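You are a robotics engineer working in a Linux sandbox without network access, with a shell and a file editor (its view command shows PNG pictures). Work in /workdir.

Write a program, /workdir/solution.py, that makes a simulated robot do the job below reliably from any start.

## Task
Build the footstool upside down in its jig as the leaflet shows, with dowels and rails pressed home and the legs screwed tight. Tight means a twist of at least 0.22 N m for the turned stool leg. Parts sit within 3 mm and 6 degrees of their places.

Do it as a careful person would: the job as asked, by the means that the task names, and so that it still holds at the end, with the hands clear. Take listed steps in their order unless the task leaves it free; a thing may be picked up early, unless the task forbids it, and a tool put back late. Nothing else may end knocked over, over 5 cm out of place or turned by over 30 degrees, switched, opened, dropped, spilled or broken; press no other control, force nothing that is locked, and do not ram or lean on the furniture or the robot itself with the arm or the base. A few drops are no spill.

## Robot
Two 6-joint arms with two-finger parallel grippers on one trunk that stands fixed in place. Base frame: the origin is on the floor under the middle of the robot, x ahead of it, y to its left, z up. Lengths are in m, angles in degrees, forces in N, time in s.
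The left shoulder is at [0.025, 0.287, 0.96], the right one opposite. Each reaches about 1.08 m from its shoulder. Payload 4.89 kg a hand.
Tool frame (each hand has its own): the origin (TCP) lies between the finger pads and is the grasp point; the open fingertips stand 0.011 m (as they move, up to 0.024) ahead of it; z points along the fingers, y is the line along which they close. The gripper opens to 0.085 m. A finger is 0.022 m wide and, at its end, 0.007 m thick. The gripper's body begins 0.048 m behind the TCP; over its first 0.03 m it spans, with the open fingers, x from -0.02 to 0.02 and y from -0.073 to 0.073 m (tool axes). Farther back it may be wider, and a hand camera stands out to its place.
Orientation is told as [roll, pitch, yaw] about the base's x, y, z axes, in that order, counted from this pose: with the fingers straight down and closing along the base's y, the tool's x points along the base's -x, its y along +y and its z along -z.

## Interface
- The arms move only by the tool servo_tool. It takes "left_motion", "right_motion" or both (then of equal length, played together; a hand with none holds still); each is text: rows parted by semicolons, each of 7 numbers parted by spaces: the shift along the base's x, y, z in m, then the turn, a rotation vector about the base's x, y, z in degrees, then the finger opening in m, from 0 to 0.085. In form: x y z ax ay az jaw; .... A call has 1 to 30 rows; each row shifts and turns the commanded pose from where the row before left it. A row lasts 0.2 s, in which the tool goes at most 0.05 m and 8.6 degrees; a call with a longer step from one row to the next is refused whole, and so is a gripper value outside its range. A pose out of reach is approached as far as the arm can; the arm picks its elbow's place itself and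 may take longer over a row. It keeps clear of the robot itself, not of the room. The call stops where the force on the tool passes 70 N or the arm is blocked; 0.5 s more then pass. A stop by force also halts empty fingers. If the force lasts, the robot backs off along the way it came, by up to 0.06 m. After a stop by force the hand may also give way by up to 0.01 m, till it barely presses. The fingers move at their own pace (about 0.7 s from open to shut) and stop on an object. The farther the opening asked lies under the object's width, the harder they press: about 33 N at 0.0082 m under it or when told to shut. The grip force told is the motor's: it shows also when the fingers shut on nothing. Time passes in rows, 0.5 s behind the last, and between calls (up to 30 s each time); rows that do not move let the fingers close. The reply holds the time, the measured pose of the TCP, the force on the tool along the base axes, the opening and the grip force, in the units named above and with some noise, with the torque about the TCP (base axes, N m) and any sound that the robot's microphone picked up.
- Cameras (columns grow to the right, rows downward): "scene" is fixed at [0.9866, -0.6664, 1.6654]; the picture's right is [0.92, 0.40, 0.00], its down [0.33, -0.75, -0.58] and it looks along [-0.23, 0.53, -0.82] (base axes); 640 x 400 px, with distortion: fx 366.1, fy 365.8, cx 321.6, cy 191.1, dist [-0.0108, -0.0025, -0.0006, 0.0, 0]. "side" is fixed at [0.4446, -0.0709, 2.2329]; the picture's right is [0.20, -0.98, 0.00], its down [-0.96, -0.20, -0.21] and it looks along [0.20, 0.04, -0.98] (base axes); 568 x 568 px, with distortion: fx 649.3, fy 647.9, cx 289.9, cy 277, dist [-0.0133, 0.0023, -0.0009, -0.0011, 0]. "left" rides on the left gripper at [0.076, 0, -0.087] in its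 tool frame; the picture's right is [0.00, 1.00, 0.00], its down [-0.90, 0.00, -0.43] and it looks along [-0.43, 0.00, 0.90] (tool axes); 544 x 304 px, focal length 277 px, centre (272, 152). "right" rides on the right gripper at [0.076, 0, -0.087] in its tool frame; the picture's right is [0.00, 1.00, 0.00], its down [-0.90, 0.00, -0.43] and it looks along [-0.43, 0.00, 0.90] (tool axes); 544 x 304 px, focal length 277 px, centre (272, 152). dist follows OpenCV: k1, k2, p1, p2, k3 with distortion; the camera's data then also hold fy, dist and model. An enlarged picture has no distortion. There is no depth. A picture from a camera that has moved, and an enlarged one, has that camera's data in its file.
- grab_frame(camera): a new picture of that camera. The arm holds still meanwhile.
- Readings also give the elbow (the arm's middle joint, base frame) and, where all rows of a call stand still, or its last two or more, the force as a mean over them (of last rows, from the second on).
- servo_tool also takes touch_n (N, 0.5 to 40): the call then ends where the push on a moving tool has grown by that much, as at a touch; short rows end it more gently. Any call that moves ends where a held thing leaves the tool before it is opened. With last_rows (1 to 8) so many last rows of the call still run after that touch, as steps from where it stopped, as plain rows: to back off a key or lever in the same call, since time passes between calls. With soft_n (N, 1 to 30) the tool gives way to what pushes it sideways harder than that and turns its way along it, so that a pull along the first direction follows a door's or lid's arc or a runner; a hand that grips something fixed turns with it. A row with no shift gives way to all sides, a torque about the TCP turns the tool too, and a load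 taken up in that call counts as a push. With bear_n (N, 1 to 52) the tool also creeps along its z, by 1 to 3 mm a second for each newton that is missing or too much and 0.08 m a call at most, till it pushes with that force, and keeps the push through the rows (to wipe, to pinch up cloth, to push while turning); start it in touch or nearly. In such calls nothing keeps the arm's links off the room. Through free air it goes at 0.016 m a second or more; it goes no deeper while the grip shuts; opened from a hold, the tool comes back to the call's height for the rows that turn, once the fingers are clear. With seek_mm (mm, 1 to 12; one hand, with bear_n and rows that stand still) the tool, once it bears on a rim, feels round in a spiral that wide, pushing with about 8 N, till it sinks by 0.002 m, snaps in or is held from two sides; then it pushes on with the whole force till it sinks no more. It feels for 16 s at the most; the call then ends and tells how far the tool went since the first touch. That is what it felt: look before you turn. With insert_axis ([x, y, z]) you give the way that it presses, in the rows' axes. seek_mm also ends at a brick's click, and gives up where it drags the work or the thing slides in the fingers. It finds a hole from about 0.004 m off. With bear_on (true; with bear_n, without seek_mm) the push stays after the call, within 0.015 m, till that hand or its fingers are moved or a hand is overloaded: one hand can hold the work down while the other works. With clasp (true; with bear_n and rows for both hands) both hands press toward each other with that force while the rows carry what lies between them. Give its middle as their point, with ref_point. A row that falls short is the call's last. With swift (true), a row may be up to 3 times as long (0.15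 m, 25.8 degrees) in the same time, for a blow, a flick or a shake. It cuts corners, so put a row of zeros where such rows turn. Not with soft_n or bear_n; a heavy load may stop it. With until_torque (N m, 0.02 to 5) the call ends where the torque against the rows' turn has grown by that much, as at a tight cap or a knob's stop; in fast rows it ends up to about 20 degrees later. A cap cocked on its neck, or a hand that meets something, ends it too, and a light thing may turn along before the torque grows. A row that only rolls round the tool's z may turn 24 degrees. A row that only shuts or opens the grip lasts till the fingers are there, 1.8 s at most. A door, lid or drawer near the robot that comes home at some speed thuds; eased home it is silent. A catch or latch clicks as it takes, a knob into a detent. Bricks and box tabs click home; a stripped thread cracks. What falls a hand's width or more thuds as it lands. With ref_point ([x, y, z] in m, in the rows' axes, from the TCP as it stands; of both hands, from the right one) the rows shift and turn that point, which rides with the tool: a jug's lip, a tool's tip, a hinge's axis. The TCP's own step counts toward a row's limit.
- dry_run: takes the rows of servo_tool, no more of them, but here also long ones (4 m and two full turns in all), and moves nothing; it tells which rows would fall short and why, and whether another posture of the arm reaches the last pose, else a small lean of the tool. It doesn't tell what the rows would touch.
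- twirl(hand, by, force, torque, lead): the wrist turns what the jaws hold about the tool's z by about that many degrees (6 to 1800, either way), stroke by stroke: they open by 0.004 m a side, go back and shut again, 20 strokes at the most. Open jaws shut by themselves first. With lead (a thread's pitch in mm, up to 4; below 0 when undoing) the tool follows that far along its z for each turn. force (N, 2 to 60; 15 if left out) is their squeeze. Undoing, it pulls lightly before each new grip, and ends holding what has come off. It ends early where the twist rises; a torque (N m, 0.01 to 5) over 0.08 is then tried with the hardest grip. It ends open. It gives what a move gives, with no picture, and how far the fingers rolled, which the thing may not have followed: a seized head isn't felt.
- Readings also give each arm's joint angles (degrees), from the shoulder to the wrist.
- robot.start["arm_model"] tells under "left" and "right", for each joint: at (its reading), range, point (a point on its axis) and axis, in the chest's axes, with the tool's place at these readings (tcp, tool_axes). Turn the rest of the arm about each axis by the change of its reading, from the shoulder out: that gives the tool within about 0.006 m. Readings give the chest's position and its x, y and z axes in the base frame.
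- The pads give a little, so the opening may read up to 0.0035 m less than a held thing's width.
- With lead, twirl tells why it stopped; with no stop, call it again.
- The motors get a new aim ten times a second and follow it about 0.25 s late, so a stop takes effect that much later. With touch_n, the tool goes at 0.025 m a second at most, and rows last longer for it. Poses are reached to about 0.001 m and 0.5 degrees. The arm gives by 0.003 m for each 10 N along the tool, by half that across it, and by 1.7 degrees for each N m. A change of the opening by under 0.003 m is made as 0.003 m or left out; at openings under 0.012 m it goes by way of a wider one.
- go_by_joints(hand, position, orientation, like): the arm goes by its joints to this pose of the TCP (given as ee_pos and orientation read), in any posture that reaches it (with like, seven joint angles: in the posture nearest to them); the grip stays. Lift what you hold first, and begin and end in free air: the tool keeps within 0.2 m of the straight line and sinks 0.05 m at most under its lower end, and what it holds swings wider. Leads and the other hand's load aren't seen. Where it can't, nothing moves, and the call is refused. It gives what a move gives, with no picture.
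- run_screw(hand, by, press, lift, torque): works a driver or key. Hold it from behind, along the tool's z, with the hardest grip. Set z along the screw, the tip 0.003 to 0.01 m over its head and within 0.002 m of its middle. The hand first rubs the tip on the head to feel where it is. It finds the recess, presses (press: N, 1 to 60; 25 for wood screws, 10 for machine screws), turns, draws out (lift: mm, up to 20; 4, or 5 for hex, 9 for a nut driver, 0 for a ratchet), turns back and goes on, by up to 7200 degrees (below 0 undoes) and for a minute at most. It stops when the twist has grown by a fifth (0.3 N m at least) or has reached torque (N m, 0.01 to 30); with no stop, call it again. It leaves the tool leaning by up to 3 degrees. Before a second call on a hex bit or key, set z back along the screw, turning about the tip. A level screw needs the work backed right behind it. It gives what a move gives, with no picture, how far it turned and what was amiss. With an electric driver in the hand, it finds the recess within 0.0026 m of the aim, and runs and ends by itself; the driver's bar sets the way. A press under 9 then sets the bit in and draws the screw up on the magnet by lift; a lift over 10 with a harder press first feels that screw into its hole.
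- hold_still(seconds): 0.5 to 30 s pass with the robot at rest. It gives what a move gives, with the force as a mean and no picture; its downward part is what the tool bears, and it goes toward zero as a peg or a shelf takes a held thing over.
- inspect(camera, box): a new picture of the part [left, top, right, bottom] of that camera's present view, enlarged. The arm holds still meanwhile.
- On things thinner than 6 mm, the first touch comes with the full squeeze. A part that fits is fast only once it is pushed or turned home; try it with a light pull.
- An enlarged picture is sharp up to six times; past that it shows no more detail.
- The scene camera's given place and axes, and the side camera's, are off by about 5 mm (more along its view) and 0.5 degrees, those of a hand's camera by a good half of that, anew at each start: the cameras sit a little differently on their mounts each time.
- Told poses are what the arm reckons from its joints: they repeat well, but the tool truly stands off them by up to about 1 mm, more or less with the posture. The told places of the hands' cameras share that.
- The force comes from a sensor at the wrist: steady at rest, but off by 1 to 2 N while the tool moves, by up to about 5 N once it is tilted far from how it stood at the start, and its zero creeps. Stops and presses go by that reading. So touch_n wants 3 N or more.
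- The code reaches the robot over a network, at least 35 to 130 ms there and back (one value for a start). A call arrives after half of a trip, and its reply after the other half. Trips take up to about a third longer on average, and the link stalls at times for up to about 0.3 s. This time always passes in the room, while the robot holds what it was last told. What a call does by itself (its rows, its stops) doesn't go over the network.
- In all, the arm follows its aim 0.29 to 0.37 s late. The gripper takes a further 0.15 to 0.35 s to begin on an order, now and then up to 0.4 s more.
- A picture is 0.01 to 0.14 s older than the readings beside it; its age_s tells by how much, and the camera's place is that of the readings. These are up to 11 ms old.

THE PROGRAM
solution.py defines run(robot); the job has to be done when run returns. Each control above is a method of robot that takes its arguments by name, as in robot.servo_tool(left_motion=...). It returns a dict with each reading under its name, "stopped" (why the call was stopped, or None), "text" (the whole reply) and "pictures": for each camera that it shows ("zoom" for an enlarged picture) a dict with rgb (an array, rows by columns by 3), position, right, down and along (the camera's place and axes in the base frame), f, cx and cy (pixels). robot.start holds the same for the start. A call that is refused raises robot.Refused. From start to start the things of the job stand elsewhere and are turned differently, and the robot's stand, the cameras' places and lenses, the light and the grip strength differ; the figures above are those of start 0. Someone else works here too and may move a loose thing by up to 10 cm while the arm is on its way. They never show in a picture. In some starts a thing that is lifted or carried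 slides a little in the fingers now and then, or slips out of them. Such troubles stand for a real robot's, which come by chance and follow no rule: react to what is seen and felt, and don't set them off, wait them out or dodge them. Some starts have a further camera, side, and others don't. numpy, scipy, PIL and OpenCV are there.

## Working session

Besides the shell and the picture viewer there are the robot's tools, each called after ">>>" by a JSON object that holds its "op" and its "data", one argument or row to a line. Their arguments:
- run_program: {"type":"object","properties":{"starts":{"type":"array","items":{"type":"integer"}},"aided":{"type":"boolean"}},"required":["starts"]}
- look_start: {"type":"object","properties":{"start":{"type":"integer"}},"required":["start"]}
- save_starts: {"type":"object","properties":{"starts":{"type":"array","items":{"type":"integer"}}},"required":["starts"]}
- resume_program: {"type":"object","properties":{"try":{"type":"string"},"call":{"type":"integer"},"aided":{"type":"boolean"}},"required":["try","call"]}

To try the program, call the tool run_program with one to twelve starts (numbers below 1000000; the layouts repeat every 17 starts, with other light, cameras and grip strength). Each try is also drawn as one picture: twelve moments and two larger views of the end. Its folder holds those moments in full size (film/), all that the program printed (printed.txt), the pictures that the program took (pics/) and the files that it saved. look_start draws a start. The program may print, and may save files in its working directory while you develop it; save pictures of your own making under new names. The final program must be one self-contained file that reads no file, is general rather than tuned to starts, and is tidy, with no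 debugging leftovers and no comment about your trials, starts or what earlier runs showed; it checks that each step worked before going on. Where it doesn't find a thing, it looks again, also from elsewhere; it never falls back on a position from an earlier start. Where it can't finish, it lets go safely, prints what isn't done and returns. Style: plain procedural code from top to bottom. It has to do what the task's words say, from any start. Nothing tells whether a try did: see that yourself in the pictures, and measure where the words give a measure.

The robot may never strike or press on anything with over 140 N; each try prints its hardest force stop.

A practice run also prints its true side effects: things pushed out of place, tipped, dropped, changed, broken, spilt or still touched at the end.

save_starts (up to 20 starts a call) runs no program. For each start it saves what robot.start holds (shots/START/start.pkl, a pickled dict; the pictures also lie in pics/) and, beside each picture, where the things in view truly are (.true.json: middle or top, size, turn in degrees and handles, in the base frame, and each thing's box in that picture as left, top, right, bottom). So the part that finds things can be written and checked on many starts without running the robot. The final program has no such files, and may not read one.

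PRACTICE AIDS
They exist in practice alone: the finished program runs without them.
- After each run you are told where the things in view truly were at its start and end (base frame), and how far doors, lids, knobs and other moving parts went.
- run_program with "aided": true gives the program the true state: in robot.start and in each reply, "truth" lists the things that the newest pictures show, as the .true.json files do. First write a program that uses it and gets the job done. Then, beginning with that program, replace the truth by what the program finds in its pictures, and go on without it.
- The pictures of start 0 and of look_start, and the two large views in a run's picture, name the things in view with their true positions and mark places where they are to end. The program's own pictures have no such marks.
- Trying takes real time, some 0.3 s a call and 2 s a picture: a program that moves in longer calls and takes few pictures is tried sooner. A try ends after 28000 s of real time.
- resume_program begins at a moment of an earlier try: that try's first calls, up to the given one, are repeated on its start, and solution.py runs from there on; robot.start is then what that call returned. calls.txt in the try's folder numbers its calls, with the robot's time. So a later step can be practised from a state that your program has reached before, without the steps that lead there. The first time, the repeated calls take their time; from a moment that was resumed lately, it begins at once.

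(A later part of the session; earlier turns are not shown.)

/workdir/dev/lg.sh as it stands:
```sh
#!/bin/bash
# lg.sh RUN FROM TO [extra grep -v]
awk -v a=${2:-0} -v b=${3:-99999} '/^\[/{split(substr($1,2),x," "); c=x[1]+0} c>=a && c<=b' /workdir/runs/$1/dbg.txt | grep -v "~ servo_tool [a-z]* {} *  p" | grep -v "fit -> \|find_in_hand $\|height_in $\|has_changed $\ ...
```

>>> {"op": "run_program", "data": {
  "starts": [3,4,5,7,8,11,14,15,16,0,10,12],
  "aided": true
}}

```text
start 3: the simulator could not run this start; take another

start 4: the simulator could not run this start; take another

start 5: the simulator could not run this start; take another

start 7: the program ran to its end; ended at 2700 s after 1040 calls; force stops 0; side effects: none; picture: runs/017_start7/film.png
truly, at the start (base frame, m): bored corner block middle [0.664, -0.064, 0.756], turned -29.0 degrees; bored corner block middle [0.916, -0.403, 0.756], turned 157.0 degrees; bored corner block middle [1.099, -0.163, 0.756], turned -71.0 degrees; bored corner block middle [0.836, -0.134, 0.756], turned -76.0 degrees; fluted dowel middle [0.769, -0.34, 0.755], turned 118.0 degrees; fluted dowel middle [0.773, -0.098, 0.755], turned 24.0 degrees; fluted dowel middle [0.76, -0.2, 0.755], turned -8.0 degrees; fluted dowel middle [0.805, -0.055, 0.755], turned 83.0 degrees; fluted dowel middle [0.935, 0.164, 0.755], turned -6.0 degrees; fluted dowel middle [0.996, -0.06, 0.755], turned 149.0 degrees; fluted dowel middle [0.891, -0.048, 0.755], turned 119.0 degrees; fluted dowel middle [0.966, -0.341, 0.755], turned -103.0 degrees; long stool rail middle [0.787, 0.581, 0.757], turned -10.0 degrees; long stool rail middle [0.85, 0.477, 0.757], turned 3.0 degrees; short stool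 rail middle [0.814, 0.373, 0.757], turned -95.0 degrees; short stool rail middle [0.863, 0.421, 0.757], turned -91.0 degrees
truly, at the end (base frame, m): bored corner block middle [0.863, 0.251, 0.774], turned -46.0 degrees; bored corner block middle [0.863, 0.047, 0.774], turned -135.0 degrees; bored corner block middle [1.072, -0.187, 0.758], turned -65.0 degrees; bored corner block middle [0.72, 0.251, 0.774], turned 44.0 degrees; fluted dowel middle [0.691, 0.219, 0.761], turned 162.0 degrees; fluted dowel middle [0.831, 0.279, 0.761], turned 55.0 degrees; fluted dowel middle [0.751, 0.279, 0.761], turned 42.0 degrees; fluted dowel middle [0.891, 0.219, 0.761], turned 100.0 degrees; fluted dowel middle [0.891, 0.079, 0.761], turned -3.0 degrees; fluted dowel middle [0.751, 0.019, 0.761], turned 119.0 degrees; fluted dowel middle [0.691, 0.079, 0.761], turned 135.0 degrees; fluted dowel middle [0.831, 0.019, 0.761], turned -72.0 degrees; long stool rail middle [0.891, 0.149, 0.775], turned -90.0 degrees; long stool rail middle [0.691, 0.149, 0.775], turned -90.0 degrees; short stool rail middle [0.791, 0.279, 0.775], turned -90.0 degrees; short stool rail middle [0.791, 0.019, 0.775], turned -90.0 degrees
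Looking again: the long rail is not seen in its place.
Looking again: the fingers did not close on the block.
Looking again: the block is not seen in its place.
Looking again: no block is to be had.
Looking again: no block is to be had.
Looking again: no block is to be had.
Looking again: no block is to be had.
Not done: 1 x block, 4 x leg.

start 8: the program ran to its end; ended at 2395 s after 979 calls; force stops 0; side effects: none; picture: runs/017_start8/film.png
truly, at the start (base frame, m): bored corner block middle [0.617, -0.032, 0.756], turned 118.0 degrees; bored corner block middle [0.656, -0.194, 0.756], turned -162.0 degrees; bored corner block middle [1.031, -0.067, 0.756], turned 152.0 degrees; bored corner block middle [0.781, -0.152, 0.756], turned 22.0 degrees; fluted dowel middle [0.71, -0.086, 0.755], turned 156.0 degrees; fluted dowel middle [0.911, -0.412, 0.755], turned -45.0 degrees; fluted dowel middle [0.821, -0.069, 0.767], turned -118.0 degrees; fluted dowel middle [0.928, -0.375, 0.755], turned -41.0 degrees; fluted dowel middle [0.866, -0.271, 0.755], turned -85.0 degrees; fluted dowel middle [1.006, -0.15, 0.755], turned 166.0 degrees; fluted dowel middle [0.941, -0.049, 0.755], turned -8.0 degrees; fluted dowel middle [0.859, -0.111, 0.755], turned 18.0 degrees; long stool rail middle [0.86, 0.587, 0.757], turned 1.0 degrees; long stool rail middle [0.743, 0.466, 0.757], turned 7.0 degrees; short stool rail middle [0.997, 0.084, 0.757], turned 176.0 degrees; short stool rail middle [0.827, 0.403, 0.757], turned -91.0 degrees
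truly, at the end (base frame, m): bored corner block middle [0.719, 0.202, 0.773], turned 44.0 degrees; bored corner block middle [0.863, 0.201, 0.773], turned -45.0 degrees; bored corner block middle [0.716, -0.002, 0.773], turned 135.0 degrees; bored corner block middle [0.861, -0.003, 0.773], turned -135.0 degrees; fluted dowel middle [0.89, 0.169, 0.761], turned -174.0 degrees; fluted dowel middle [0.751, 0.23, 0.761], turned 1.0 degrees; fluted dowel middle [0.831, 0.229, 0.761], turned -103.0 degrees; fluted dowel middle [0.829, -0.031, 0.761], turned -28.0 degrees; fluted dowel middle [0.69, 0.17, 0.761], turned -67.0 degrees; fluted dowel middle [0.749, -0.03, 0.761], turned 134.0 degrees; fluted dowel middle [0.889, 0.029, 0.761], turned 10.0 degrees; fluted dowel middle [0.689, 0.03, 0.761], turned 34.0 degrees; long stool rail middle [0.69, 0.1, 0.775], turned -90.0 degrees; long stool rail middle [0.89, 0.099, 0.775], turned -90.0 degrees; short stool rail middle [0.79, 0.23, 0.775], turned -90.0 degrees; short stool rail middle [0.789, -0.03, 0.775], turned -91.0 degrees
Looking again: the dowel does not go home.
Looking again: the fingers did not close on the long rail.
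Looking again: something has been moved.
The footstool is built.

start 11: the program ran to its end; ended at 2177 s after 917 calls; force stops 0; side effects: none; picture: runs/017_start11/film.png
truly, at the start (base frame, m): bored corner block middle [0.827, -0.521, 0.756], turned 70.0 degrees; bored corner block middle [0.595, -0.344, 0.756], turned 56.0 degrees; bored corner block middle [0.808, -0.303, 0.756], turned -167.0 degrees; bored corner block middle [0.68, -0.266, 0.756], turned 87.0 degrees; fluted dowel middle [0.873, -0.315, 0.745], turned -84.0 degrees; fluted dowel middle [0.626, -0.072, 0.755], turned 95.0 degrees; fluted dowel middle [0.63, -0.149, 0.755], turned -5.0 degrees; fluted dowel middle [0.647, -0.424, 0.755], turned 116.0 degrees; fluted dowel middle [0.722, -0.292, 0.755], turned -116.0 degrees; fluted dowel middle [0.628, -0.267, 0.755], turned 110.0 degrees; fluted dowel middle [1.029, -0.378, 0.755], turned 60.0 degrees; fluted dowel middle [0.829, -0.178, 0.755], turned -161.0 degrees; long stool rail middle [0.844, 0.378, 0.757], turned -13.0 degrees; long stool rail middle [0.846, 0.487, 0.757], turned 16.0 degrees; short stool rail middle [0.724, 0.242, 0.757], turned -70.0 degrees; short stool rail middle [0.911, 0.25, 0.757], turned -130.0 degrees
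truly, at the end (base frame, m): bored corner block middle [0.718, -0.102, 0.773], turned 135.0 degrees; bored corner block middle [0.863, 0.101, 0.773], turned -45.0 degrees; bored corner block middle [0.862, -0.103, 0.773], turned -135.0 degrees; bored corner block middle [0.719, 0.102, 0.773], turned 45.0 degrees; fluted dowel middle [0.75, -0.13, 0.761], turned -165.0 degrees; fluted dowel middle [0.831, 0.129, 0.761], turned 91.0 degrees; fluted dowel middle [0.891, 0.069, 0.761], turned 13.0 degrees; fluted dowel middle [0.83, -0.131, 0.761], turned 146.0 degrees; fluted dowel middle [0.751, 0.13, 0.761], turned -84.0 degrees; fluted dowel middle [0.89, -0.071, 0.761], turned 129.0 degrees; fluted dowel middle [0.69, -0.07, 0.761], turned 77.0 degrees; fluted dowel middle [0.691, 0.07, 0.761], turned -144.0 degrees; long stool rail middle [0.89, -0.001, 0.775], turned -90.0 degrees; long stool rail middle [0.69, 0.0, 0.775], turned -90.0 degrees; short stool rail middle [0.79, -0.131, 0.775], turned -90.0 degrees; short stool rail middle [0.791, 0.129, 0.775], turned -90.0 degrees
Looking again: the fingers met something on the way.
Looking again: a block slipped out of the fingers.
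Looking again: the block is not seen in its place.
The footstool is built.

start 14: the simulator could not run this start; take another

start 15: the program ran to its end; ended at 2851 s after 1061 calls; force stops 0; side effects: none; picture: runs/017_start15/film.png
truly, at the start (base frame, m): bored corner block middle [0.645, -0.15, 0.756], turned 3.0 degrees; bored corner block middle [0.75, -0.27, 0.756], turned -103.0 degrees; bored corner block middle [1.071, -0.252, 0.756], turned 93.0 degrees; bored corner block middle [0.641, -0.403, 0.756], turned -70.0 degrees; fluted dowel middle [0.85, -0.425, 0.755], turned -177.0 degrees; fluted dowel middle [0.965, -0.167, 0.754], turned 96.0 degrees; fluted dowel middle [0.886, -0.312, 0.755], turned -14.0 degrees; fluted dowel middle [0.75, -0.197, 0.755], turned -6.0 degrees; fluted dowel middle [0.914, -0.314, 0.755], turned 59.0 degrees; fluted dowel middle [0.67, -0.288, 0.755], turned 4.0 degrees; fluted dowel middle [0.961, -0.117, 0.755], turned 116.0 degrees; fluted dowel middle [0.839, -0.127, 0.755], turned -85.0 degrees; long stool rail middle [0.88, 0.563, 0.757], turned 44.0 degrees; long stool rail middle [0.761, 0.377, 0.757], turned 2.0 degrees; short stool rail middle [0.82, 0.236, 0.757], turned -93.0 degrees; short stool rail middle [0.892, 0.295, 0.757], turned 86.0 degrees
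truly, at the end (base frame, m): bored corner block middle [0.863, 0.152, 0.773], turned -44.0 degrees; bored corner block middle [0.863, -0.053, 0.774], turned -135.0 degrees; bored corner block middle [1.013, -0.097, 0.758], turned 101.0 degrees; bored corner block middle [0.719, 0.151, 0.774], turned 45.0 degrees; fluted dowel middle [0.831, -0.081, 0.761], turned -145.0 degrees; fluted dowel middle [0.691, -0.021, 0.761], turned 147.0 degrees; fluted dowel middle [0.751, -0.081, 0.761], turned 3.0 degrees; fluted dowel middle [0.831, 0.179, 0.761], turned 40.0 degrees; fluted dowel middle [0.691, 0.119, 0.761], turned 61.0 degrees; fluted dowel middle [0.891, 0.119, 0.761], turned 36.0 degrees; fluted dowel middle [0.891, -0.021, 0.761], turned 132.0 degrees; fluted dowel middle [0.751, 0.179, 0.761], turned -100.0 degrees; long stool rail middle [0.691, 0.049, 0.775], turned 90.0 degrees; long stool rail middle [0.891, 0.049, 0.775], turned 90.0 degrees; short stool rail middle [0.791, 0.179, 0.775], turned -90.0 degrees; short stool rail middle [0.791, -0.081, 0.775], turned 90.0 degrees
Looking again: the dowel does not go home.
Looking again: the dowel does not go home.
Looking again: a short rail slipped out of the fingers.
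Looking again: a block slipped out of the fingers.
Looking again: no block is to be had.
Looking again: no block is to be had.
Looking again: no block is to be had.
Looking again: no block is to be had.
Not done: 1 x block, 4 x leg.

start 16: the program ran to its end; ended at 2612 s after 1045 calls; force stops 0; side effects: none; picture: runs/017_start16/film.png
truly, at the start (base frame, m): bored corner block middle [0.644, -0.06, 0.756], turned 68.0 degrees; bored corner block middle [0.685, -0.299, 0.756], turned -74.0 degrees; bored corner block middle [0.844, -0.227, 0.756], turned 15.0 degrees; bored corner block middle [0.866, -0.34, 0.756], turned -8.0 degrees; fluted dowel middle [0.774, -0.308, 0.755], turned 51.0 degrees; fluted dowel middle [0.997, 0.026, 0.745], turned 88.0 degrees; fluted dowel middle [0.812, -0.481, 0.755], turned 6.0 degrees; fluted dowel middle [0.856, -0.515, 0.755], turned -122.0 degrees; fluted dowel middle [1.024, 0.069, 0.755], turned 30.0 degrees; fluted dowel middle [0.865, -0.476, 0.755], turned 55.0 degrees; fluted dowel middle [1.019, -0.253, 0.755], turned -33.0 degrees; fluted dowel middle [0.944, -0.501, 0.755], turned -120.0 degrees; long stool rail middle [0.881, 0.402, 0.757], turned -8.0 degrees; long stool rail middle [0.872, 0.336, 0.757], turned 2.0 degrees; short stool rail middle [0.849, 0.221, 0.757], turned -99.0 degrees; short stool rail middle [0.909, 0.284, 0.757], turned -88.0 degrees
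truly, at the end (base frame, m): bored corner block middle [0.912, 0.102, 0.773], turned -45.0 degrees; bored corner block middle [0.912, -0.102, 0.773], turned -134.0 degrees; bored corner block middle [0.768, -0.103, 0.773], turned 135.0 degrees; bored corner block middle [0.767, 0.102, 0.773], turned 45.0 degrees; fluted dowel middle [0.939, 0.07, 0.761], turned 83.0 degrees; fluted dowel middle [0.74, -0.071, 0.761], turned -135.0 degrees; fluted dowel middle [0.88, -0.13, 0.761], turned 20.0 degrees; fluted dowel middle [0.94, -0.07, 0.761], turned -91.0 degrees; fluted dowel middle [0.739, 0.069, 0.761], turned 18.0 degrees; fluted dowel middle [0.799, 0.129, 0.761], turned 87.0 degrees; fluted dowel middle [0.8, -0.131, 0.761], turned -48.0 degrees; fluted dowel middle [0.879, 0.13, 0.761], turned -116.0 degrees; long stool rail middle [0.94, 0.0, 0.775], turned -90.0 degrees; long stool rail middle [0.74, -0.001, 0.775], turned -90.0 degrees; short stool rail middle [0.839, 0.129, 0.775], turned -90.0 degrees; short stool rail middle [0.84, -0.131, 0.775], turned -90.0 degrees
Looking again: the dowel does not go home.
Looking again: the dowel does not go home.
Looking again: the fingers met something on the way.
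Looking again: the fingers met something on the way.
The footstool is built.

start 0: the program ran to its end; ended at 2504 s after 1008 calls; force stops 0; side effects: none; picture: runs/017_start0/film.png
truly, at the start (base frame, m): bored corner block middle [0.696, -0.213, 0.756], turned -109.0 degrees; bored corner block middle [0.826, -0.496, 0.756], turned 15.0 degrees; bored corner block middle [0.825, -0.207, 0.756], turned -57.0 degrees; bored corner block middle [0.819, -0.302, 0.756], turned 3.0 degrees; fluted dowel middle [0.674, -0.41, 0.755], turned 54.0 degrees; fluted dowel middle [0.647, -0.135, 0.755], turned -28.0 degrees; fluted dowel middle [0.981, -0.067, 0.755], turned 131.0 degrees; fluted dowel middle [0.643, -0.181, 0.755], turned -101.0 degrees; fluted dowel middle [0.858, -0.346, 0.755], turned 30.0 degrees; fluted dowel middle [0.967, -0.474, 0.755], turned -118.0 degrees; fluted dowel middle [0.735, -0.293, 0.755], turned -112.0 degrees; fluted dowel middle [0.687, -0.494, 0.755], turned -7.0 degrees; long stool rail middle [0.83, 0.389, 0.757], turned -174.0 degrees; long stool rail middle [0.808, 0.328, 0.757], turned -1.0 degrees; short stool rail middle [0.767, 0.22, 0.757], turned -95.0 degrees; short stool rail middle [0.848, 0.275, 0.757], turned -95.0 degrees
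truly, at the end (base frame, m): bored corner block middle [0.863, 0.103, 0.773], turned -45.0 degrees; bored corner block middle [0.719, -0.102, 0.773], turned 135.0 degrees; bored corner block middle [0.863, -0.102, 0.773], turned -135.0 degrees; bored corner block middle [0.719, 0.102, 0.773], turned 46.0 degrees; fluted dowel middle [0.831, -0.13, 0.761], turned 71.0 degrees; fluted dowel middle [0.831, 0.13, 0.761], turned -26.0 degrees; fluted dowel middle [0.691, -0.07, 0.761], turned 151.0 degrees; fluted dowel middle [0.751, -0.13, 0.761], turned 47.0 degrees; fluted dowel middle [0.691, 0.07, 0.761], turned -70.0 degrees; fluted dowel middle [0.891, -0.07, 0.761], turned -94.0 degrees; fluted dowel middle [0.751, 0.13, 0.761], turned 63.0 degrees; long stool rail middle [0.891, 0.0, 0.775], turned -90.0 degrees; long stool rail middle [0.691, 0.0, 0.775], turned -90.0 degrees; short stool rail middle [0.791, -0.13, 0.775], turned -90.0 degrees; short stool rail middle [0.791, 0.13, 0.775], turned -90.0 degrees; turned stool leg middle [0.721, 0.101, 0.864], turned -86.0 degrees
Looking again: the dowel does not go home.
Looking again: the dowel does not go home.
Looking again: the fingers did not close on the long rail.
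Looking again: a short rail slipped out of the fingers.
The footstool is built.

start 10: the program ran to its end; ended at 2582 s after 1039 calls; force stops 0; side effects: none; picture: runs/017_start10/film.png
truly, at the start (base frame, m): bored corner block middle [0.609, -0.153, 0.756], turned 39.0 degrees; bored corner block middle [0.738, -0.402, 0.756], turned 174.0 degrees; bored corner block middle [0.809, -0.315, 0.756], turned 157.0 degrees; bored corner block middle [0.677, -0.296, 0.756], turned -79.0 degrees; fluted dowel middle [0.729, -0.241, 0.755], turned 8.0 degrees; fluted dowel middle [0.939, 0.011, 0.755], turned 66.0 degrees; fluted dowel middle [0.958, -0.104, 0.755], turned 153.0 degrees; fluted dowel middle [0.639, -0.514, 0.755], turned -123.0 degrees; fluted dowel middle [0.66, -0.376, 0.755], turned -103.0 degrees; fluted dowel middle [0.94, -0.236, 0.755], turned 176.0 degrees; fluted dowel middle [0.979, -0.443, 0.755], turned -150.0 degrees; fluted dowel middle [0.686, -0.549, 0.755], turned -114.0 degrees; long stool rail middle [0.795, 0.398, 0.757], turned -179.0 degrees; long stool rail middle [0.8, 0.292, 0.757], turned 6.0 degrees; short stool rail middle [0.87, 0.157, 0.757], turned -110.0 degrees; short stool rail middle [0.835, 0.23, 0.757], turned -91.0 degrees
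truly, at the end (base frame, m): bored corner block middle [0.862, 0.053, 0.773], turned -45.0 degrees; bored corner block middle [0.717, -0.152, 0.773], turned 135.0 degrees; bored corner block middle [0.861, -0.151, 0.773], turned -136.0 degrees; bored corner block middle [0.717, 0.053, 0.773], turned 44.0 degrees; fluted dowel middle [0.829, 0.081, 0.761], turned 39.0 degrees; fluted dowel middle [0.689, -0.119, 0.761], turned 49.0 degrees; fluted dowel middle [0.889, 0.021, 0.761], turned -174.0 degrees; fluted dowel middle [0.749, 0.081, 0.761], turned -79.0 degrees; fluted dowel middle [0.829, -0.179, 0.761], turned -86.0 degrees; fluted dowel middle [0.749, -0.179, 0.761], turned -172.0 degrees; fluted dowel middle [0.689, 0.021, 0.761], turned -120.0 degrees; fluted dowel middle [0.889, -0.119, 0.761], turned -81.0 degrees; long stool rail middle [0.889, -0.049, 0.775], turned 90.0 degrees; long stool rail middle [0.689, -0.049, 0.775], turned -90.0 degrees; short stool rail middle [0.789, -0.179, 0.775], turned -90.0 degrees; short stool rail middle [0.789, 0.081, 0.775], turned -90.0 degrees
Looking again: the dowel does not go home.
Looking again: the dowel does not go home.
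Looking again: the dowel does not go home.
Looking again: a block slipped out of the fingers.
Looking again: the block has turned in the fingers.
Looking again: a leg slipped out of the fingers.
The footstool is built.

start 12: the program ran to its end; ended at 2619 s after 1069 calls; force stops 0; side effects: none; picture: runs/017_start12/film.png
truly, at the start (base frame, m): bored corner block middle [0.727, -0.331, 0.756], turned -110.0 degrees; bored corner block middle [0.623, -0.381, 0.756], turned 95.0 degrees; bored corner block middle [0.795, -0.544, 0.756], turned -160.0 degrees; bored corner block middle [1.009, -0.302, 0.756], turned 72.0 degrees; fluted dowel middle [0.657, -0.315, 0.755], turned -114.0 degrees; fluted dowel middle [0.646, -0.159, 0.755], turned 121.0 degrees; fluted dowel middle [0.645, -0.193, 0.755], turned 47.0 degrees; fluted dowel middle [0.85, -0.346, 0.755], turned 148.0 degrees; fluted dowel middle [0.948, 0.039, 0.755], turned -79.0 degrees; fluted dowel middle [0.875, -0.525, 0.755], turned 12.0 degrees; fluted dowel middle [0.947, -0.074, 0.755], turned 16.0 degrees; fluted dowel middle [0.959, -0.2, 0.755], turned -81.0 degrees; long stool rail middle [0.782, 0.33, 0.757], turned 1.0 degrees; long stool rail middle [0.776, 0.283, 0.757], turned -1.0 degrees; short stool rail middle [0.734, 0.428, 0.757], turned -87.0 degrees; short stool rail middle [0.847, 0.181, 0.757], turned 51.0 degrees
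truly, at the end (base frame, m): bored corner block middle [0.861, 0.051, 0.773], turned -44.0 degrees; bored corner block middle [0.717, 0.052, 0.773], turned 45.0 degrees; bored corner block middle [0.861, -0.153, 0.773], turned -135.0 degrees; bored corner block middle [0.717, -0.154, 0.773], turned 135.0 degrees; fluted dowel middle [0.829, -0.181, 0.761], turned -95.0 degrees; fluted dowel middle [0.749, 0.079, 0.761], turned 139.0 degrees; fluted dowel middle [0.829, 0.079, 0.761], turned 62.0 degrees; fluted dowel middle [0.689, 0.019, 0.761], turned -152.0 degrees; fluted dowel middle [0.749, -0.181, 0.761], turned -105.0 degrees; fluted dowel middle [0.889, -0.121, 0.761], turned 11.0 degrees; fluted dowel middle [0.689, -0.121, 0.761], turned 17.0 degrees; fluted dowel middle [0.889, 0.019, 0.761], turned -65.0 degrees; long stool rail middle [0.689, -0.051, 0.775], turned -90.0 degrees; long stool rail middle [0.889, -0.051, 0.775], turned -90.0 degrees; short stool rail middle [0.789, -0.181, 0.775], turned 90.0 degrees; short stool rail middle [0.789, 0.079, 0.775], turned 90.0 degrees
Looking again: the dowel does not go home.
Looking again: the dowel does not go home.
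Looking again: the dowel does not go home.
Looking again: the dowel does not go home.
The footstool is built.
```

```bash
cd /workdir; ls runs | grep 017
grep -h "does not go home" -B22 runs/017_start12/dbg.txt | grep -v "fit -> \|height_in $" | head -40 | cut -c1-250
```

```text
017_start0
017_start10
017_start11
017_start12
017_start14
017_start15
017_start16
017_start3
017_start4
017_start5
017_start7
017_start8
```

```bash
cd /workdir; ls -la runs/017_start{3,4,5,14} | head -40; grep -n "STEP\|clear_hands" runs/017_start12/dbg.txt | cut -c1-120 | head -20
```

```text
runs/017_start14:
total 128
drwxr-xr-x  4 agent agent   4096 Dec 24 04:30 .
drwxr-xr-x 51 agent agent   4096 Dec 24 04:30 ..
drwxr-xr-x  2 agent agent   4096 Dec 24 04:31 .link
-rw-r--r--  1 agent agent   1513 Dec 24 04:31 dbg.txt
drwxr-xr-x  2 agent agent   4096 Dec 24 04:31 pics
-rw-r--r--  1 agent agent      0 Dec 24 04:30 printed.txt
-rw-r--r--  1 agent agent 106864 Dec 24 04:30 solution.py

runs/017_start3:
total 128
drwxr-xr-x  4 agent agent   4096 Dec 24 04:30 .
drwxr-xr-x 51 agent agent   4096 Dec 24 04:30 ..
drwxr-xr-x  2 agent agent   4096 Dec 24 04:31 .link
-rw-r--r--  1 agent agent   1762 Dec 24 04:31 dbg.txt
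drwxr-xr-x  2 agent agent   4096 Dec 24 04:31 pics
-rw-r--r--  1 agent agent      0 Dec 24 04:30 printed.txt
-rw-r--r--  1 agent agent 106864 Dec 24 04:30 solution.py

runs/017_start4:
total 128
drwxr-xr-x  4 agent agent   4096 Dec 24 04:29 .
drwxr-xr-x 51 agent agent   4096 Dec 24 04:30 ..
drwxr-xr-x  2 agent agent   4096 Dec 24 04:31 .link
-rw-r--r--  1 agent agent   2803 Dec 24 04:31 dbg.txt
drwxr-xr-x  2 agent agent   4096 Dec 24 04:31 pics
-rw-r--r--  1 agent agent      0 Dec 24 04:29 printed.txt
-rw-r--r--  1 agent agent 106864 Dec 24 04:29 solution.py

runs/017_start5:
total 128
drwxr-xr-x  4 agent agent   4096 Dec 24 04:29 .
drwxr-xr-x 51 agent agent   4096 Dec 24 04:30 ..
drwxr-xr-x  2 agent agent   4096 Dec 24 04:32 .link
-rw-r--r--  1 agent agent   2716 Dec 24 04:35 dbg.txt
drwxr-xr-x  2 agent agent   4096 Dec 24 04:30 pics
-rw-r--r--  1 agent agent      0 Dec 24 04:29 printed.txt
-rw-r--r--  1 agent agent 106864 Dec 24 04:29 solution.py
59:[54 t=135 cpu=58] === STEP {'dowel': 0, 'long rail': 0, 'short rail': 0, 'block': 0, 'leg': 0}
110:[84 t=203 cpu=60] === STEP {'dowel': 1, 'long rail': 0, 'short rail': 0, 'block': 0, 'leg': 0}
171:[120 t=285 cpu=62] === STEP {'dowel': 2, 'long rail': 0, 'short rail': 0, 'block': 0, 'leg': 0}
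231:[155 t=362 cpu=63] clear_hands 
248:[167 t=402 cpu=64] === STEP {'dowel': 2, 'long rail': 0, 'short rail': 0, 'block': 0, 'leg': 0}
274:[183 t=451 cpu=65] clear_hands 
290:[194 t=481 cpu=66] === STEP {'dowel': 2, 'long rail': 0, 'short rail': 0, 'block': 0, 'leg': 0}
316:[210 t=529 cpu=66] clear_hands 
332:[221 t=559 cpu=67] === STEP {'dowel': 2, 'long rail': 0, 'short rail': 0, 'block': 0, 'leg': 0}
358:[237 t=608 cpu=68] clear_hands 
374:[248 t=637 cpu=69] === STEP {'dowel': 2, 'long rail': 0, 'short rail': 0, 'block': 0, 'leg': 0}
400:[264 t=687 cpu=69] === STEP {'dowel': 3, 'long rail': 0, 'short rail': 0, 'block': 0, 'leg': 0}
458:[298 t=757 cpu=71] === STEP {'dowel': 4, 'long rail': 0, 'short rail': 0, 'block': 0, 'leg': 0}
508:[326 t=814 cpu=72] === STEP {'dowel': 5, 'long rail': 0, 'short rail': 0, 'block': 0, 'leg': 0}
561:[356 t=884 cpu=74] === STEP {'dowel': 6, 'long rail': 0, 'short rail': 0, 'block': 0, 'leg': 0}
625:[394 t=983 cpu=76] === STEP {'dowel': 7, 'long rail': 0, 'short rail': 0, 'block': 0, 'leg': 0}
678:[424 t=1051 cpu=78] === STEP {'dowel': 8, 'long rail': 0, 'short rail': 0, 'block': 0, 'leg': 0}
762:[482 t=1177 cpu=82] === STEP {'dowel': 8, 'long rail': 1, 'short rail': 0, 'block': 0, 'leg': 0}
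833:[529 t=1285 cpu=85] === STEP {'dowel': 8, 'long rail': 2, 'short rail': 0, 'block': 0, 'leg': 0}
974:[613 t=1451 cpu=90] === STEP {'dowel': 8, 'long rail': 2, 'short rail': 1, 'block': 0, 'leg': 0}
```

```bash
cd /workdir; tail -3 runs/017_start{3,5}/dbg.txt | cut -c1-200; ls -la runs/017_start5/.link runs/017_start5/pics | head -20; W=220 dev/lg.sh 017_start12 120 264 "stool_views\|post_watch"
```

```text
runs/017_start5/.link:
total 364
drwxr-xr-x 2 agent agent 4096 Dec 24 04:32 .
drwxr-xr-x 4 agent agent 4096 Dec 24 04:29 ..
-rw-r--r-- 1 agent agent 5305 Jan  1  1970 answer0
-rw-r--r-- 1 agent agent 3935 Jan  1  1970 answer1
-rw-r--r-- 1 agent agent 3949 Jan  1  1970 answer10
-rw-r--r-- 1 agent agent 2400 Jan  1  1970 answer11
-rw-r--r-- 1 agent agent 3963 Jan  1  1970 answer12
-rw-r--r-- 1 agent agent 2400 Jan  1  1970 answer13
-rw-r--r-- 1 agent agent 3943 Jan  1  1970 answer14
-rw-r--r-- 1 agent agent 2400 Jan  1  1970 answer15
-rw-r--r-- 1 agent agent 3985 Jan  1  1970 answer16
-rw-r--r-- 1 agent agent 2400 Jan  1  1970 answer17
-rw-r--r-- 1 agent agent 3945 Jan  1  1970 answer18
-rw-r--r-- 1 agent agent 3971 Jan  1  1970 answer19
-rw-r--r-- 1 agent agent 3981 Jan  1  1970 answer2
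-rw-r--r-- 1 agent agent 2402 Jan  1  1970 answer20
-rw-r--r-- 1 agent agent 3967 Jan  1  1970 answer21
-rw-r--r-- 1 agent agent 2402 Jan  1  1970 answer22
[120 t=285]   height_in -> (-0.0) [3: s0.59 f0.66 n43]
[120 t=285] is_home -> True dowel(830.5,80.0,761.4) z[0. 0. 1.] truth(830.0,80.0,760.0) tilt 1 yaw 64.0
[120 t=285] === STEP {'dowel': 2, 'long rail': 0, 'short rail': 0, 'block': 0, 'leg': 0}
[120 t=285] pick right dowel(874.4,-525.7,755.7) z[0. 0. 1.] truth(875.0,-525.0,755.0) tilt 0 yaw 12.0 grip(cost 0.0 tilt 0 p(-0.0,0.0,26.3) lean 0) cost 1.5 goal (890.1,-120.1,761.4)
[123 t=298]   ~ right {'touch_n': 5}   p (875.3,-524.9,793.6) F (0.3,0.0,0.1) M [0.   0.04 0.02] w (18.0)
[124 t=300]   ~ right {'touch_n': 5}   p (874.2,-525.2,781.8) F (0.7,0.8,-0.5) M [-0.12  0.11  0.02] w (18.0)
[126 t=304] pick -> width (9.6) look s0.71 n56 moved (0.2,0.7,0.0)
[126 t=304] set_in dowel (890.1,-120.1,761.4)
[134 t=329]   find_in_hand -> dowel(890.1,-120.2,788.7) z[0.002 0.022 1.   ] truth(890.0,-120.0,788.0) tilt 0 yaw 13.0 off (0.8,-0.0,-0.3) (-0.0,-1.5,0.0) [1: s0.66 f0.89 n35]
[138 t=333]   find_in_hand -> dowel(890.3,-120.8,778.6) z[-0.    -0.007  1.   ] truth(890.0,-121.0,778.0) tilt 1 yaw 13.0 off (0.6,-0.0,-0.2) (-0.0,-0.9,0.0) [1: s0.63 f0.83 n35]
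[142 t=337]   find_in_hand -> dowel(889.4,-120.4,777.9) z[-0.003  0.011  1.   ] truth(889.0,-120.0,778.0) tilt 1 yaw 13.0 off (0.8,-0.0,-0.3) (-0.0,-1.4,0.0) [1: s0.62 f0.83 n34]
[144 t=344]   ~ right {'touch_n': 7} STOP:row 14: touch  p (890.1,-121.8,793.6) F (0.7,0.5,0.1) M [-0.08  0.04  0.  ] w (9.6)
[146 t=344]   height_in -> (5.6) [3: s0.50 f0.76 n20]
[148 t=348] set_in -> dowel(889.7,-120.6,766.7) z[0. 0. 1.] truth(890.0,-120.0,766.0) tilt 2 yaw 14.0
[148 t=348] press dowel (0, 0) 40
[152 t=360]   ~ right {'touch_n': 40}  ['heard: snap'] p (892.4,-119.9,798.0) F (-3.5,-1.2,35.5) M [-0.1   0.2   0.02] w (0.0)
[155 t=362]   height_in -> (5.1) [3: s0.55 f0.84 n26]
[155 t=362] is_home -> False dowel(889.7,-120.2,766.1) z[0. 0. 1.] truth(890.0,-120.0,760.0) tilt 2 yaw 14.0
[155 t=362] clear_hands 
[156 t=367]   ~ right {'touch_n': 10}   p (886.7,-121.1,853.0) F (0.7,0.5,-0.7) M [-0.08  0.1  -0.01] w (0.0)
[156 t=367] look_again (889.7,-120.2,766.1)
[167 t=402]   take_stock 4
[167 t=402]     height_in -> (0.4) [3: s0.48 f0.43 n176]
[167 t=402] look_again -> missing []
   dowel(948.2,39.2,755.7) z[ 0. -0.  1.] truth(948.0,39.0,755.0) tilt 0 yaw -79.0
   dowel(947.1,-73.9,755.7) z[-0. -0.  1.] truth(947.0,-74.0,755.0) tilt 0 yaw 16.0
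[167 t=402] === STEP {'dowel': 2, 'long rail': 0, 'short rail': 0, 'block': 0, 'leg': 0}
[167 t=402] press dowel (0, 0) 40
[170 t=416]   ~ right {'touch_n': 40}   p (893.2,-119.4,799.2) F (-1.6,-0.9,36.0) M [-0.15  0.25  0.03] w (0.0)
[171 t=418] press dowel (0, 0) 40
[174 t=428]   ~ right {'touch_n': 40}   p (891.9,-119.0,799.3) F (-2.3,-0.7,37.2) M [-0.06  0.17  0.01] w (0.0)
[175 t=430] press dowel (0, 0) 40
[178 t=440]   ~ right {'touch_n': 40}   p (892.6,-119.4,799.0) F (-2.9,-1.6,36.9) M [-0.13  0.11 -0.01] w (0.0)
[183 t=451]   height_in -> (4.5) [3: s0.52 f0.51 n23]
[183 t=451] is_home -> False dowel(890.4,-119.9,765.7) z[0. 0. 1.] truth(890.0,-120.0,760.0) tilt 3 yaw 14.0
[183 t=451] clear_hands 
[184 t=455]   ~ right {'touch_n': 10}   p (887.7,-120.5,848.0) F (-0.3,0.1,-1.3) M [-0.01 -0.02 -0.03] w (0.0)
[184 t=455] look_again (890.4,-119.9,765.7)
[194 t=481]   take_stock 4
[194 t=481]     height_in -> (0.5) [3: s0.48 f0.37 n176]
[194 t=481] look_again -> missing []
   dowel(948.0,39.1,755.7) z[-0. -0.  1.] truth(948.0,39.0,755.0) tilt 0 yaw -79.0
   dowel(946.9,-74.0,755.7) z[-0.  0.  1.] truth(947.0,-74.0,755.0) tilt 0 yaw 16.0
[194 t=481] === STEP {'dowel': 2, 'long rail': 0, 'short rail': 0, 'block': 0, 'leg': 0}
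[194 t=481] press dowel (0, 0) 40
[197 t=494]   ~ right {'touch_n': 40}   p (892.1,-118.9,799.2) F (-2.2,-0.4,37.4) M [-0.14  0.2   0.02] w (0.0)
[198 t=496] press dowel (0, 0) 40
[201 t=506]   ~ right {'touch_n': 40}   p (892.1,-119.8,799.0) F (-2.5,-1.6,38.0) M [-0.25  0.28  0.02] w (0.0)
[202 t=509] press dowel (0, 0) 40
[205 t=518]   ~ right {'touch_n': 40}   p (892.2,-118.7,799.3) F (-2.2,-0.6,35.1) M [-0.04  0.15  0.02] w (0.0)
[210 t=529]   height_in -> (5.0) [3: s0.57 f0.91 n24]
[210 t=529] is_home -> False dowel(890.2,-119.7,766.1) z[0. 0. 1.] truth(890.0,-120.0,760.0) tilt 2 yaw 13.0
[210 t=529] clear_hands 
[211 t=533]   ~ right {'touch_n': 10}   p (887.1,-119.8,849.4) F (0.3,-0.1,-1.1) M [0.   0.03 0.  ] w (0.0)
[211 t=533] look_again (890.2,-119.7,766.1)
[221 t=559]   take_stock 4
[221 t=559]     height_in -> (0.7) [3: s0.48 f0.43 n176]
[221 t=559] look_again -> missing []
   dowel(948.0,39.1,755.7) z[-0. -0.  1.] truth(948.0,39.0,755.0) tilt 0 yaw -79.0
   dowel(946.8,-73.5,755.7) z[ 0. -0.  1.] truth(947.0,-74.0,755.0) tilt 0 yaw 16.0
[221 t=559] === STEP {'dowel': 2, 'long rail': 0, 'short rail': 0, 'block': 0, 'leg': 0}
[221 t=559] press dowel (0, 0) 40
[224 t=572]   ~ right {'touch_n': 40}   p (892.6,-118.6,799.0) F (-2.0,-1.2,37.3) M [-0.06  0.27  0.03] w (0.0)
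[225 t=575] press dowel (0, 0) 40
[228 t=584]   ~ right {'touch_n': 40}   p (893.2,-119.8,799.2) F (-2.1,-1.6,37.1) M [-0.02  0.24  0.03] w (0.0)
[229 t=586] press dowel (0, 0) 40
[232 t=596]   ~ right {'touch_n': 40}   p (892.1,-119.5,799.1) F (-2.2,-0.9,36.7) M [-0.09  0.19  0.02] w (0.0)
[237 t=608]   height_in -> (4.7) [3: s0.53 f0.89 n22]
[237 t=608] is_home -> False dowel(890.3,-119.4,765.9) z[0. 0. 1.] truth(890.0,-120.0,760.0) tilt 3 yaw 13.0
[237 t=608] clear_hands 
[238 t=612]   ~ right {'touch_n': 10}   p (888.0,-120.2,847.7) F (0.0,0.5,-1.2) M [-0.09  0.02 -0.01] w (0.0)
[238 t=612] look_again (890.3,-119.4,765.9)
[248 t=637]   take_stock 4
[248 t=637]     height_in -> (0.4) [3: s0.44 f0.33 n176]
[248 t=637] look_again -> missing []
   dowel(948.2,39.0,755.7) z[-0. -0.  1.] truth(948.0,39.0,755.0) tilt 0 yaw -79.0
   dowel(947.0,-73.9,755.7) z[ 0. -0.  1.] truth(947.0,-74.0,755.0) tilt 0 yaw 16.0
[248 t=637] === STEP {'dowel': 2, 'long rail': 0, 'short rail': 0, 'block': 0, 'leg': 0}
[248 t=637] press dowel (0, 0) 40
[251 t=651]   ~ right {'touch_n': 40} STOP:row 30: touch  p (892.7,-118.9,800.2) F (-2.1,-0.1,3.7) M [-0.14  0.13 -0.02] w (0.0)
[252 t=653] press dowel (0, 0) 40
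[255 t=664]   ~ right {'touch_n': 40} STOP:row 30: touch  p (891.6,-120.1,800.3) F (-2.7,0.0,5.4) M [-0.09  0.07  0.01] w (0.0)
[256 t=665] press dowel (0, 0) 40
[259 t=676]   ~ right {'touch_n': 40} STOP:row 30: touch  p (892.6,-119.6,800.0) F (-2.0,-0.9,4.8) M [0.   0.18 0.01] w (0.0)
[264 t=687]   height_in -> (0.2) [3: s0.65 f0.49 n72]
[264 t=687] is_home -> True dowel(890.9,-119.7,761.3) z[0. 0. 1.] truth(891.0,-120.0,760.0) tilt 2 yaw 12.0
[264 t=687] === STEP {'dowel': 3, 'long rail': 0, 'short rail': 0, 'block': 0, 'leg': 0}
[264 t=687] pick left dowel(645.6,-159.3,755.7) z[-0.  0.  1.] truth(646.0,-159.0,755.0) tilt 0 yaw 121.0 grip(cost 0.0 tilt 0 p(-0.0,0.0,26.3) lean 0) cost 1.2 goal (751.0,80.4,761.3)tail: option used in invalid context -- 3
```

```bash
cd /workdir; for s in 3 4 5 14; do tail -n 2 runs/017_start$s/dbg.txt | cut -c1-160; ls runs/017_start$s/pics | wc -l; done; cat /sys/fs/cgroup/memory.events /sys/fs/cgroup/memory.peak /sys/fs/cgroup/memory.max 2>/dev/null; cd dev; export OMP_NUM_THREADS=1 OPENBLAS_NUM_THREADS=1; python rec.py 017_start12 0155_height 0237_height 0264_height
```

```text
[25 t=48 cpu=1]   ~ servo_tool right {}   p (798.3,-420.6,1040.8) F (-0.2,-0.4,0.4) M [ 0.09 -0.11 -0.02] w (85.3)
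[27 t=50 cpu=2]   ~ servo_tool right {}   p (792.1,-231.5,1041.4) F (0.8,-0.6,-0.2) M [ 0.11  0.06 -0.01] w (85.3)
34
[43 t=98 cpu=20]     ~ servo_tool right {}   p (449.3,-500.1,1039.8) F (0.1,-0.5,0.0) M [ 0.08  0.02 -0.01] w (85.1)
[44 t=105 cpu=20]   ~ servo_tool left {}   p (807.1,56.5,924.2) F (1.4,0.5,-1.1) M [-0.1   0.16 -0.06] w (85.1)
50
[42 t=72 cpu=35]   park right
[43 t=109 cpu=41]     ~ servo_tool right {}   p (450.3,-500.4,1040.8) F (0.2,0.0,0.7) M [0.01 0.02 0.  ] w (85.2)
48
[21 t=45 cpu=1]   ~ servo_tool right {}   p (608.3,-309.8,1075.4) F (-0.3,0.0,0.1) M [ 0.   -0.03 -0.01] w (85.1)
[23 t=48 cpu=1]   ~ servo_tool right {}   p (608.5,-520.2,1076.9) F (-0.2,0.5,0.1) M [-0.07  0.   -0.02] w (85.1)
30
```

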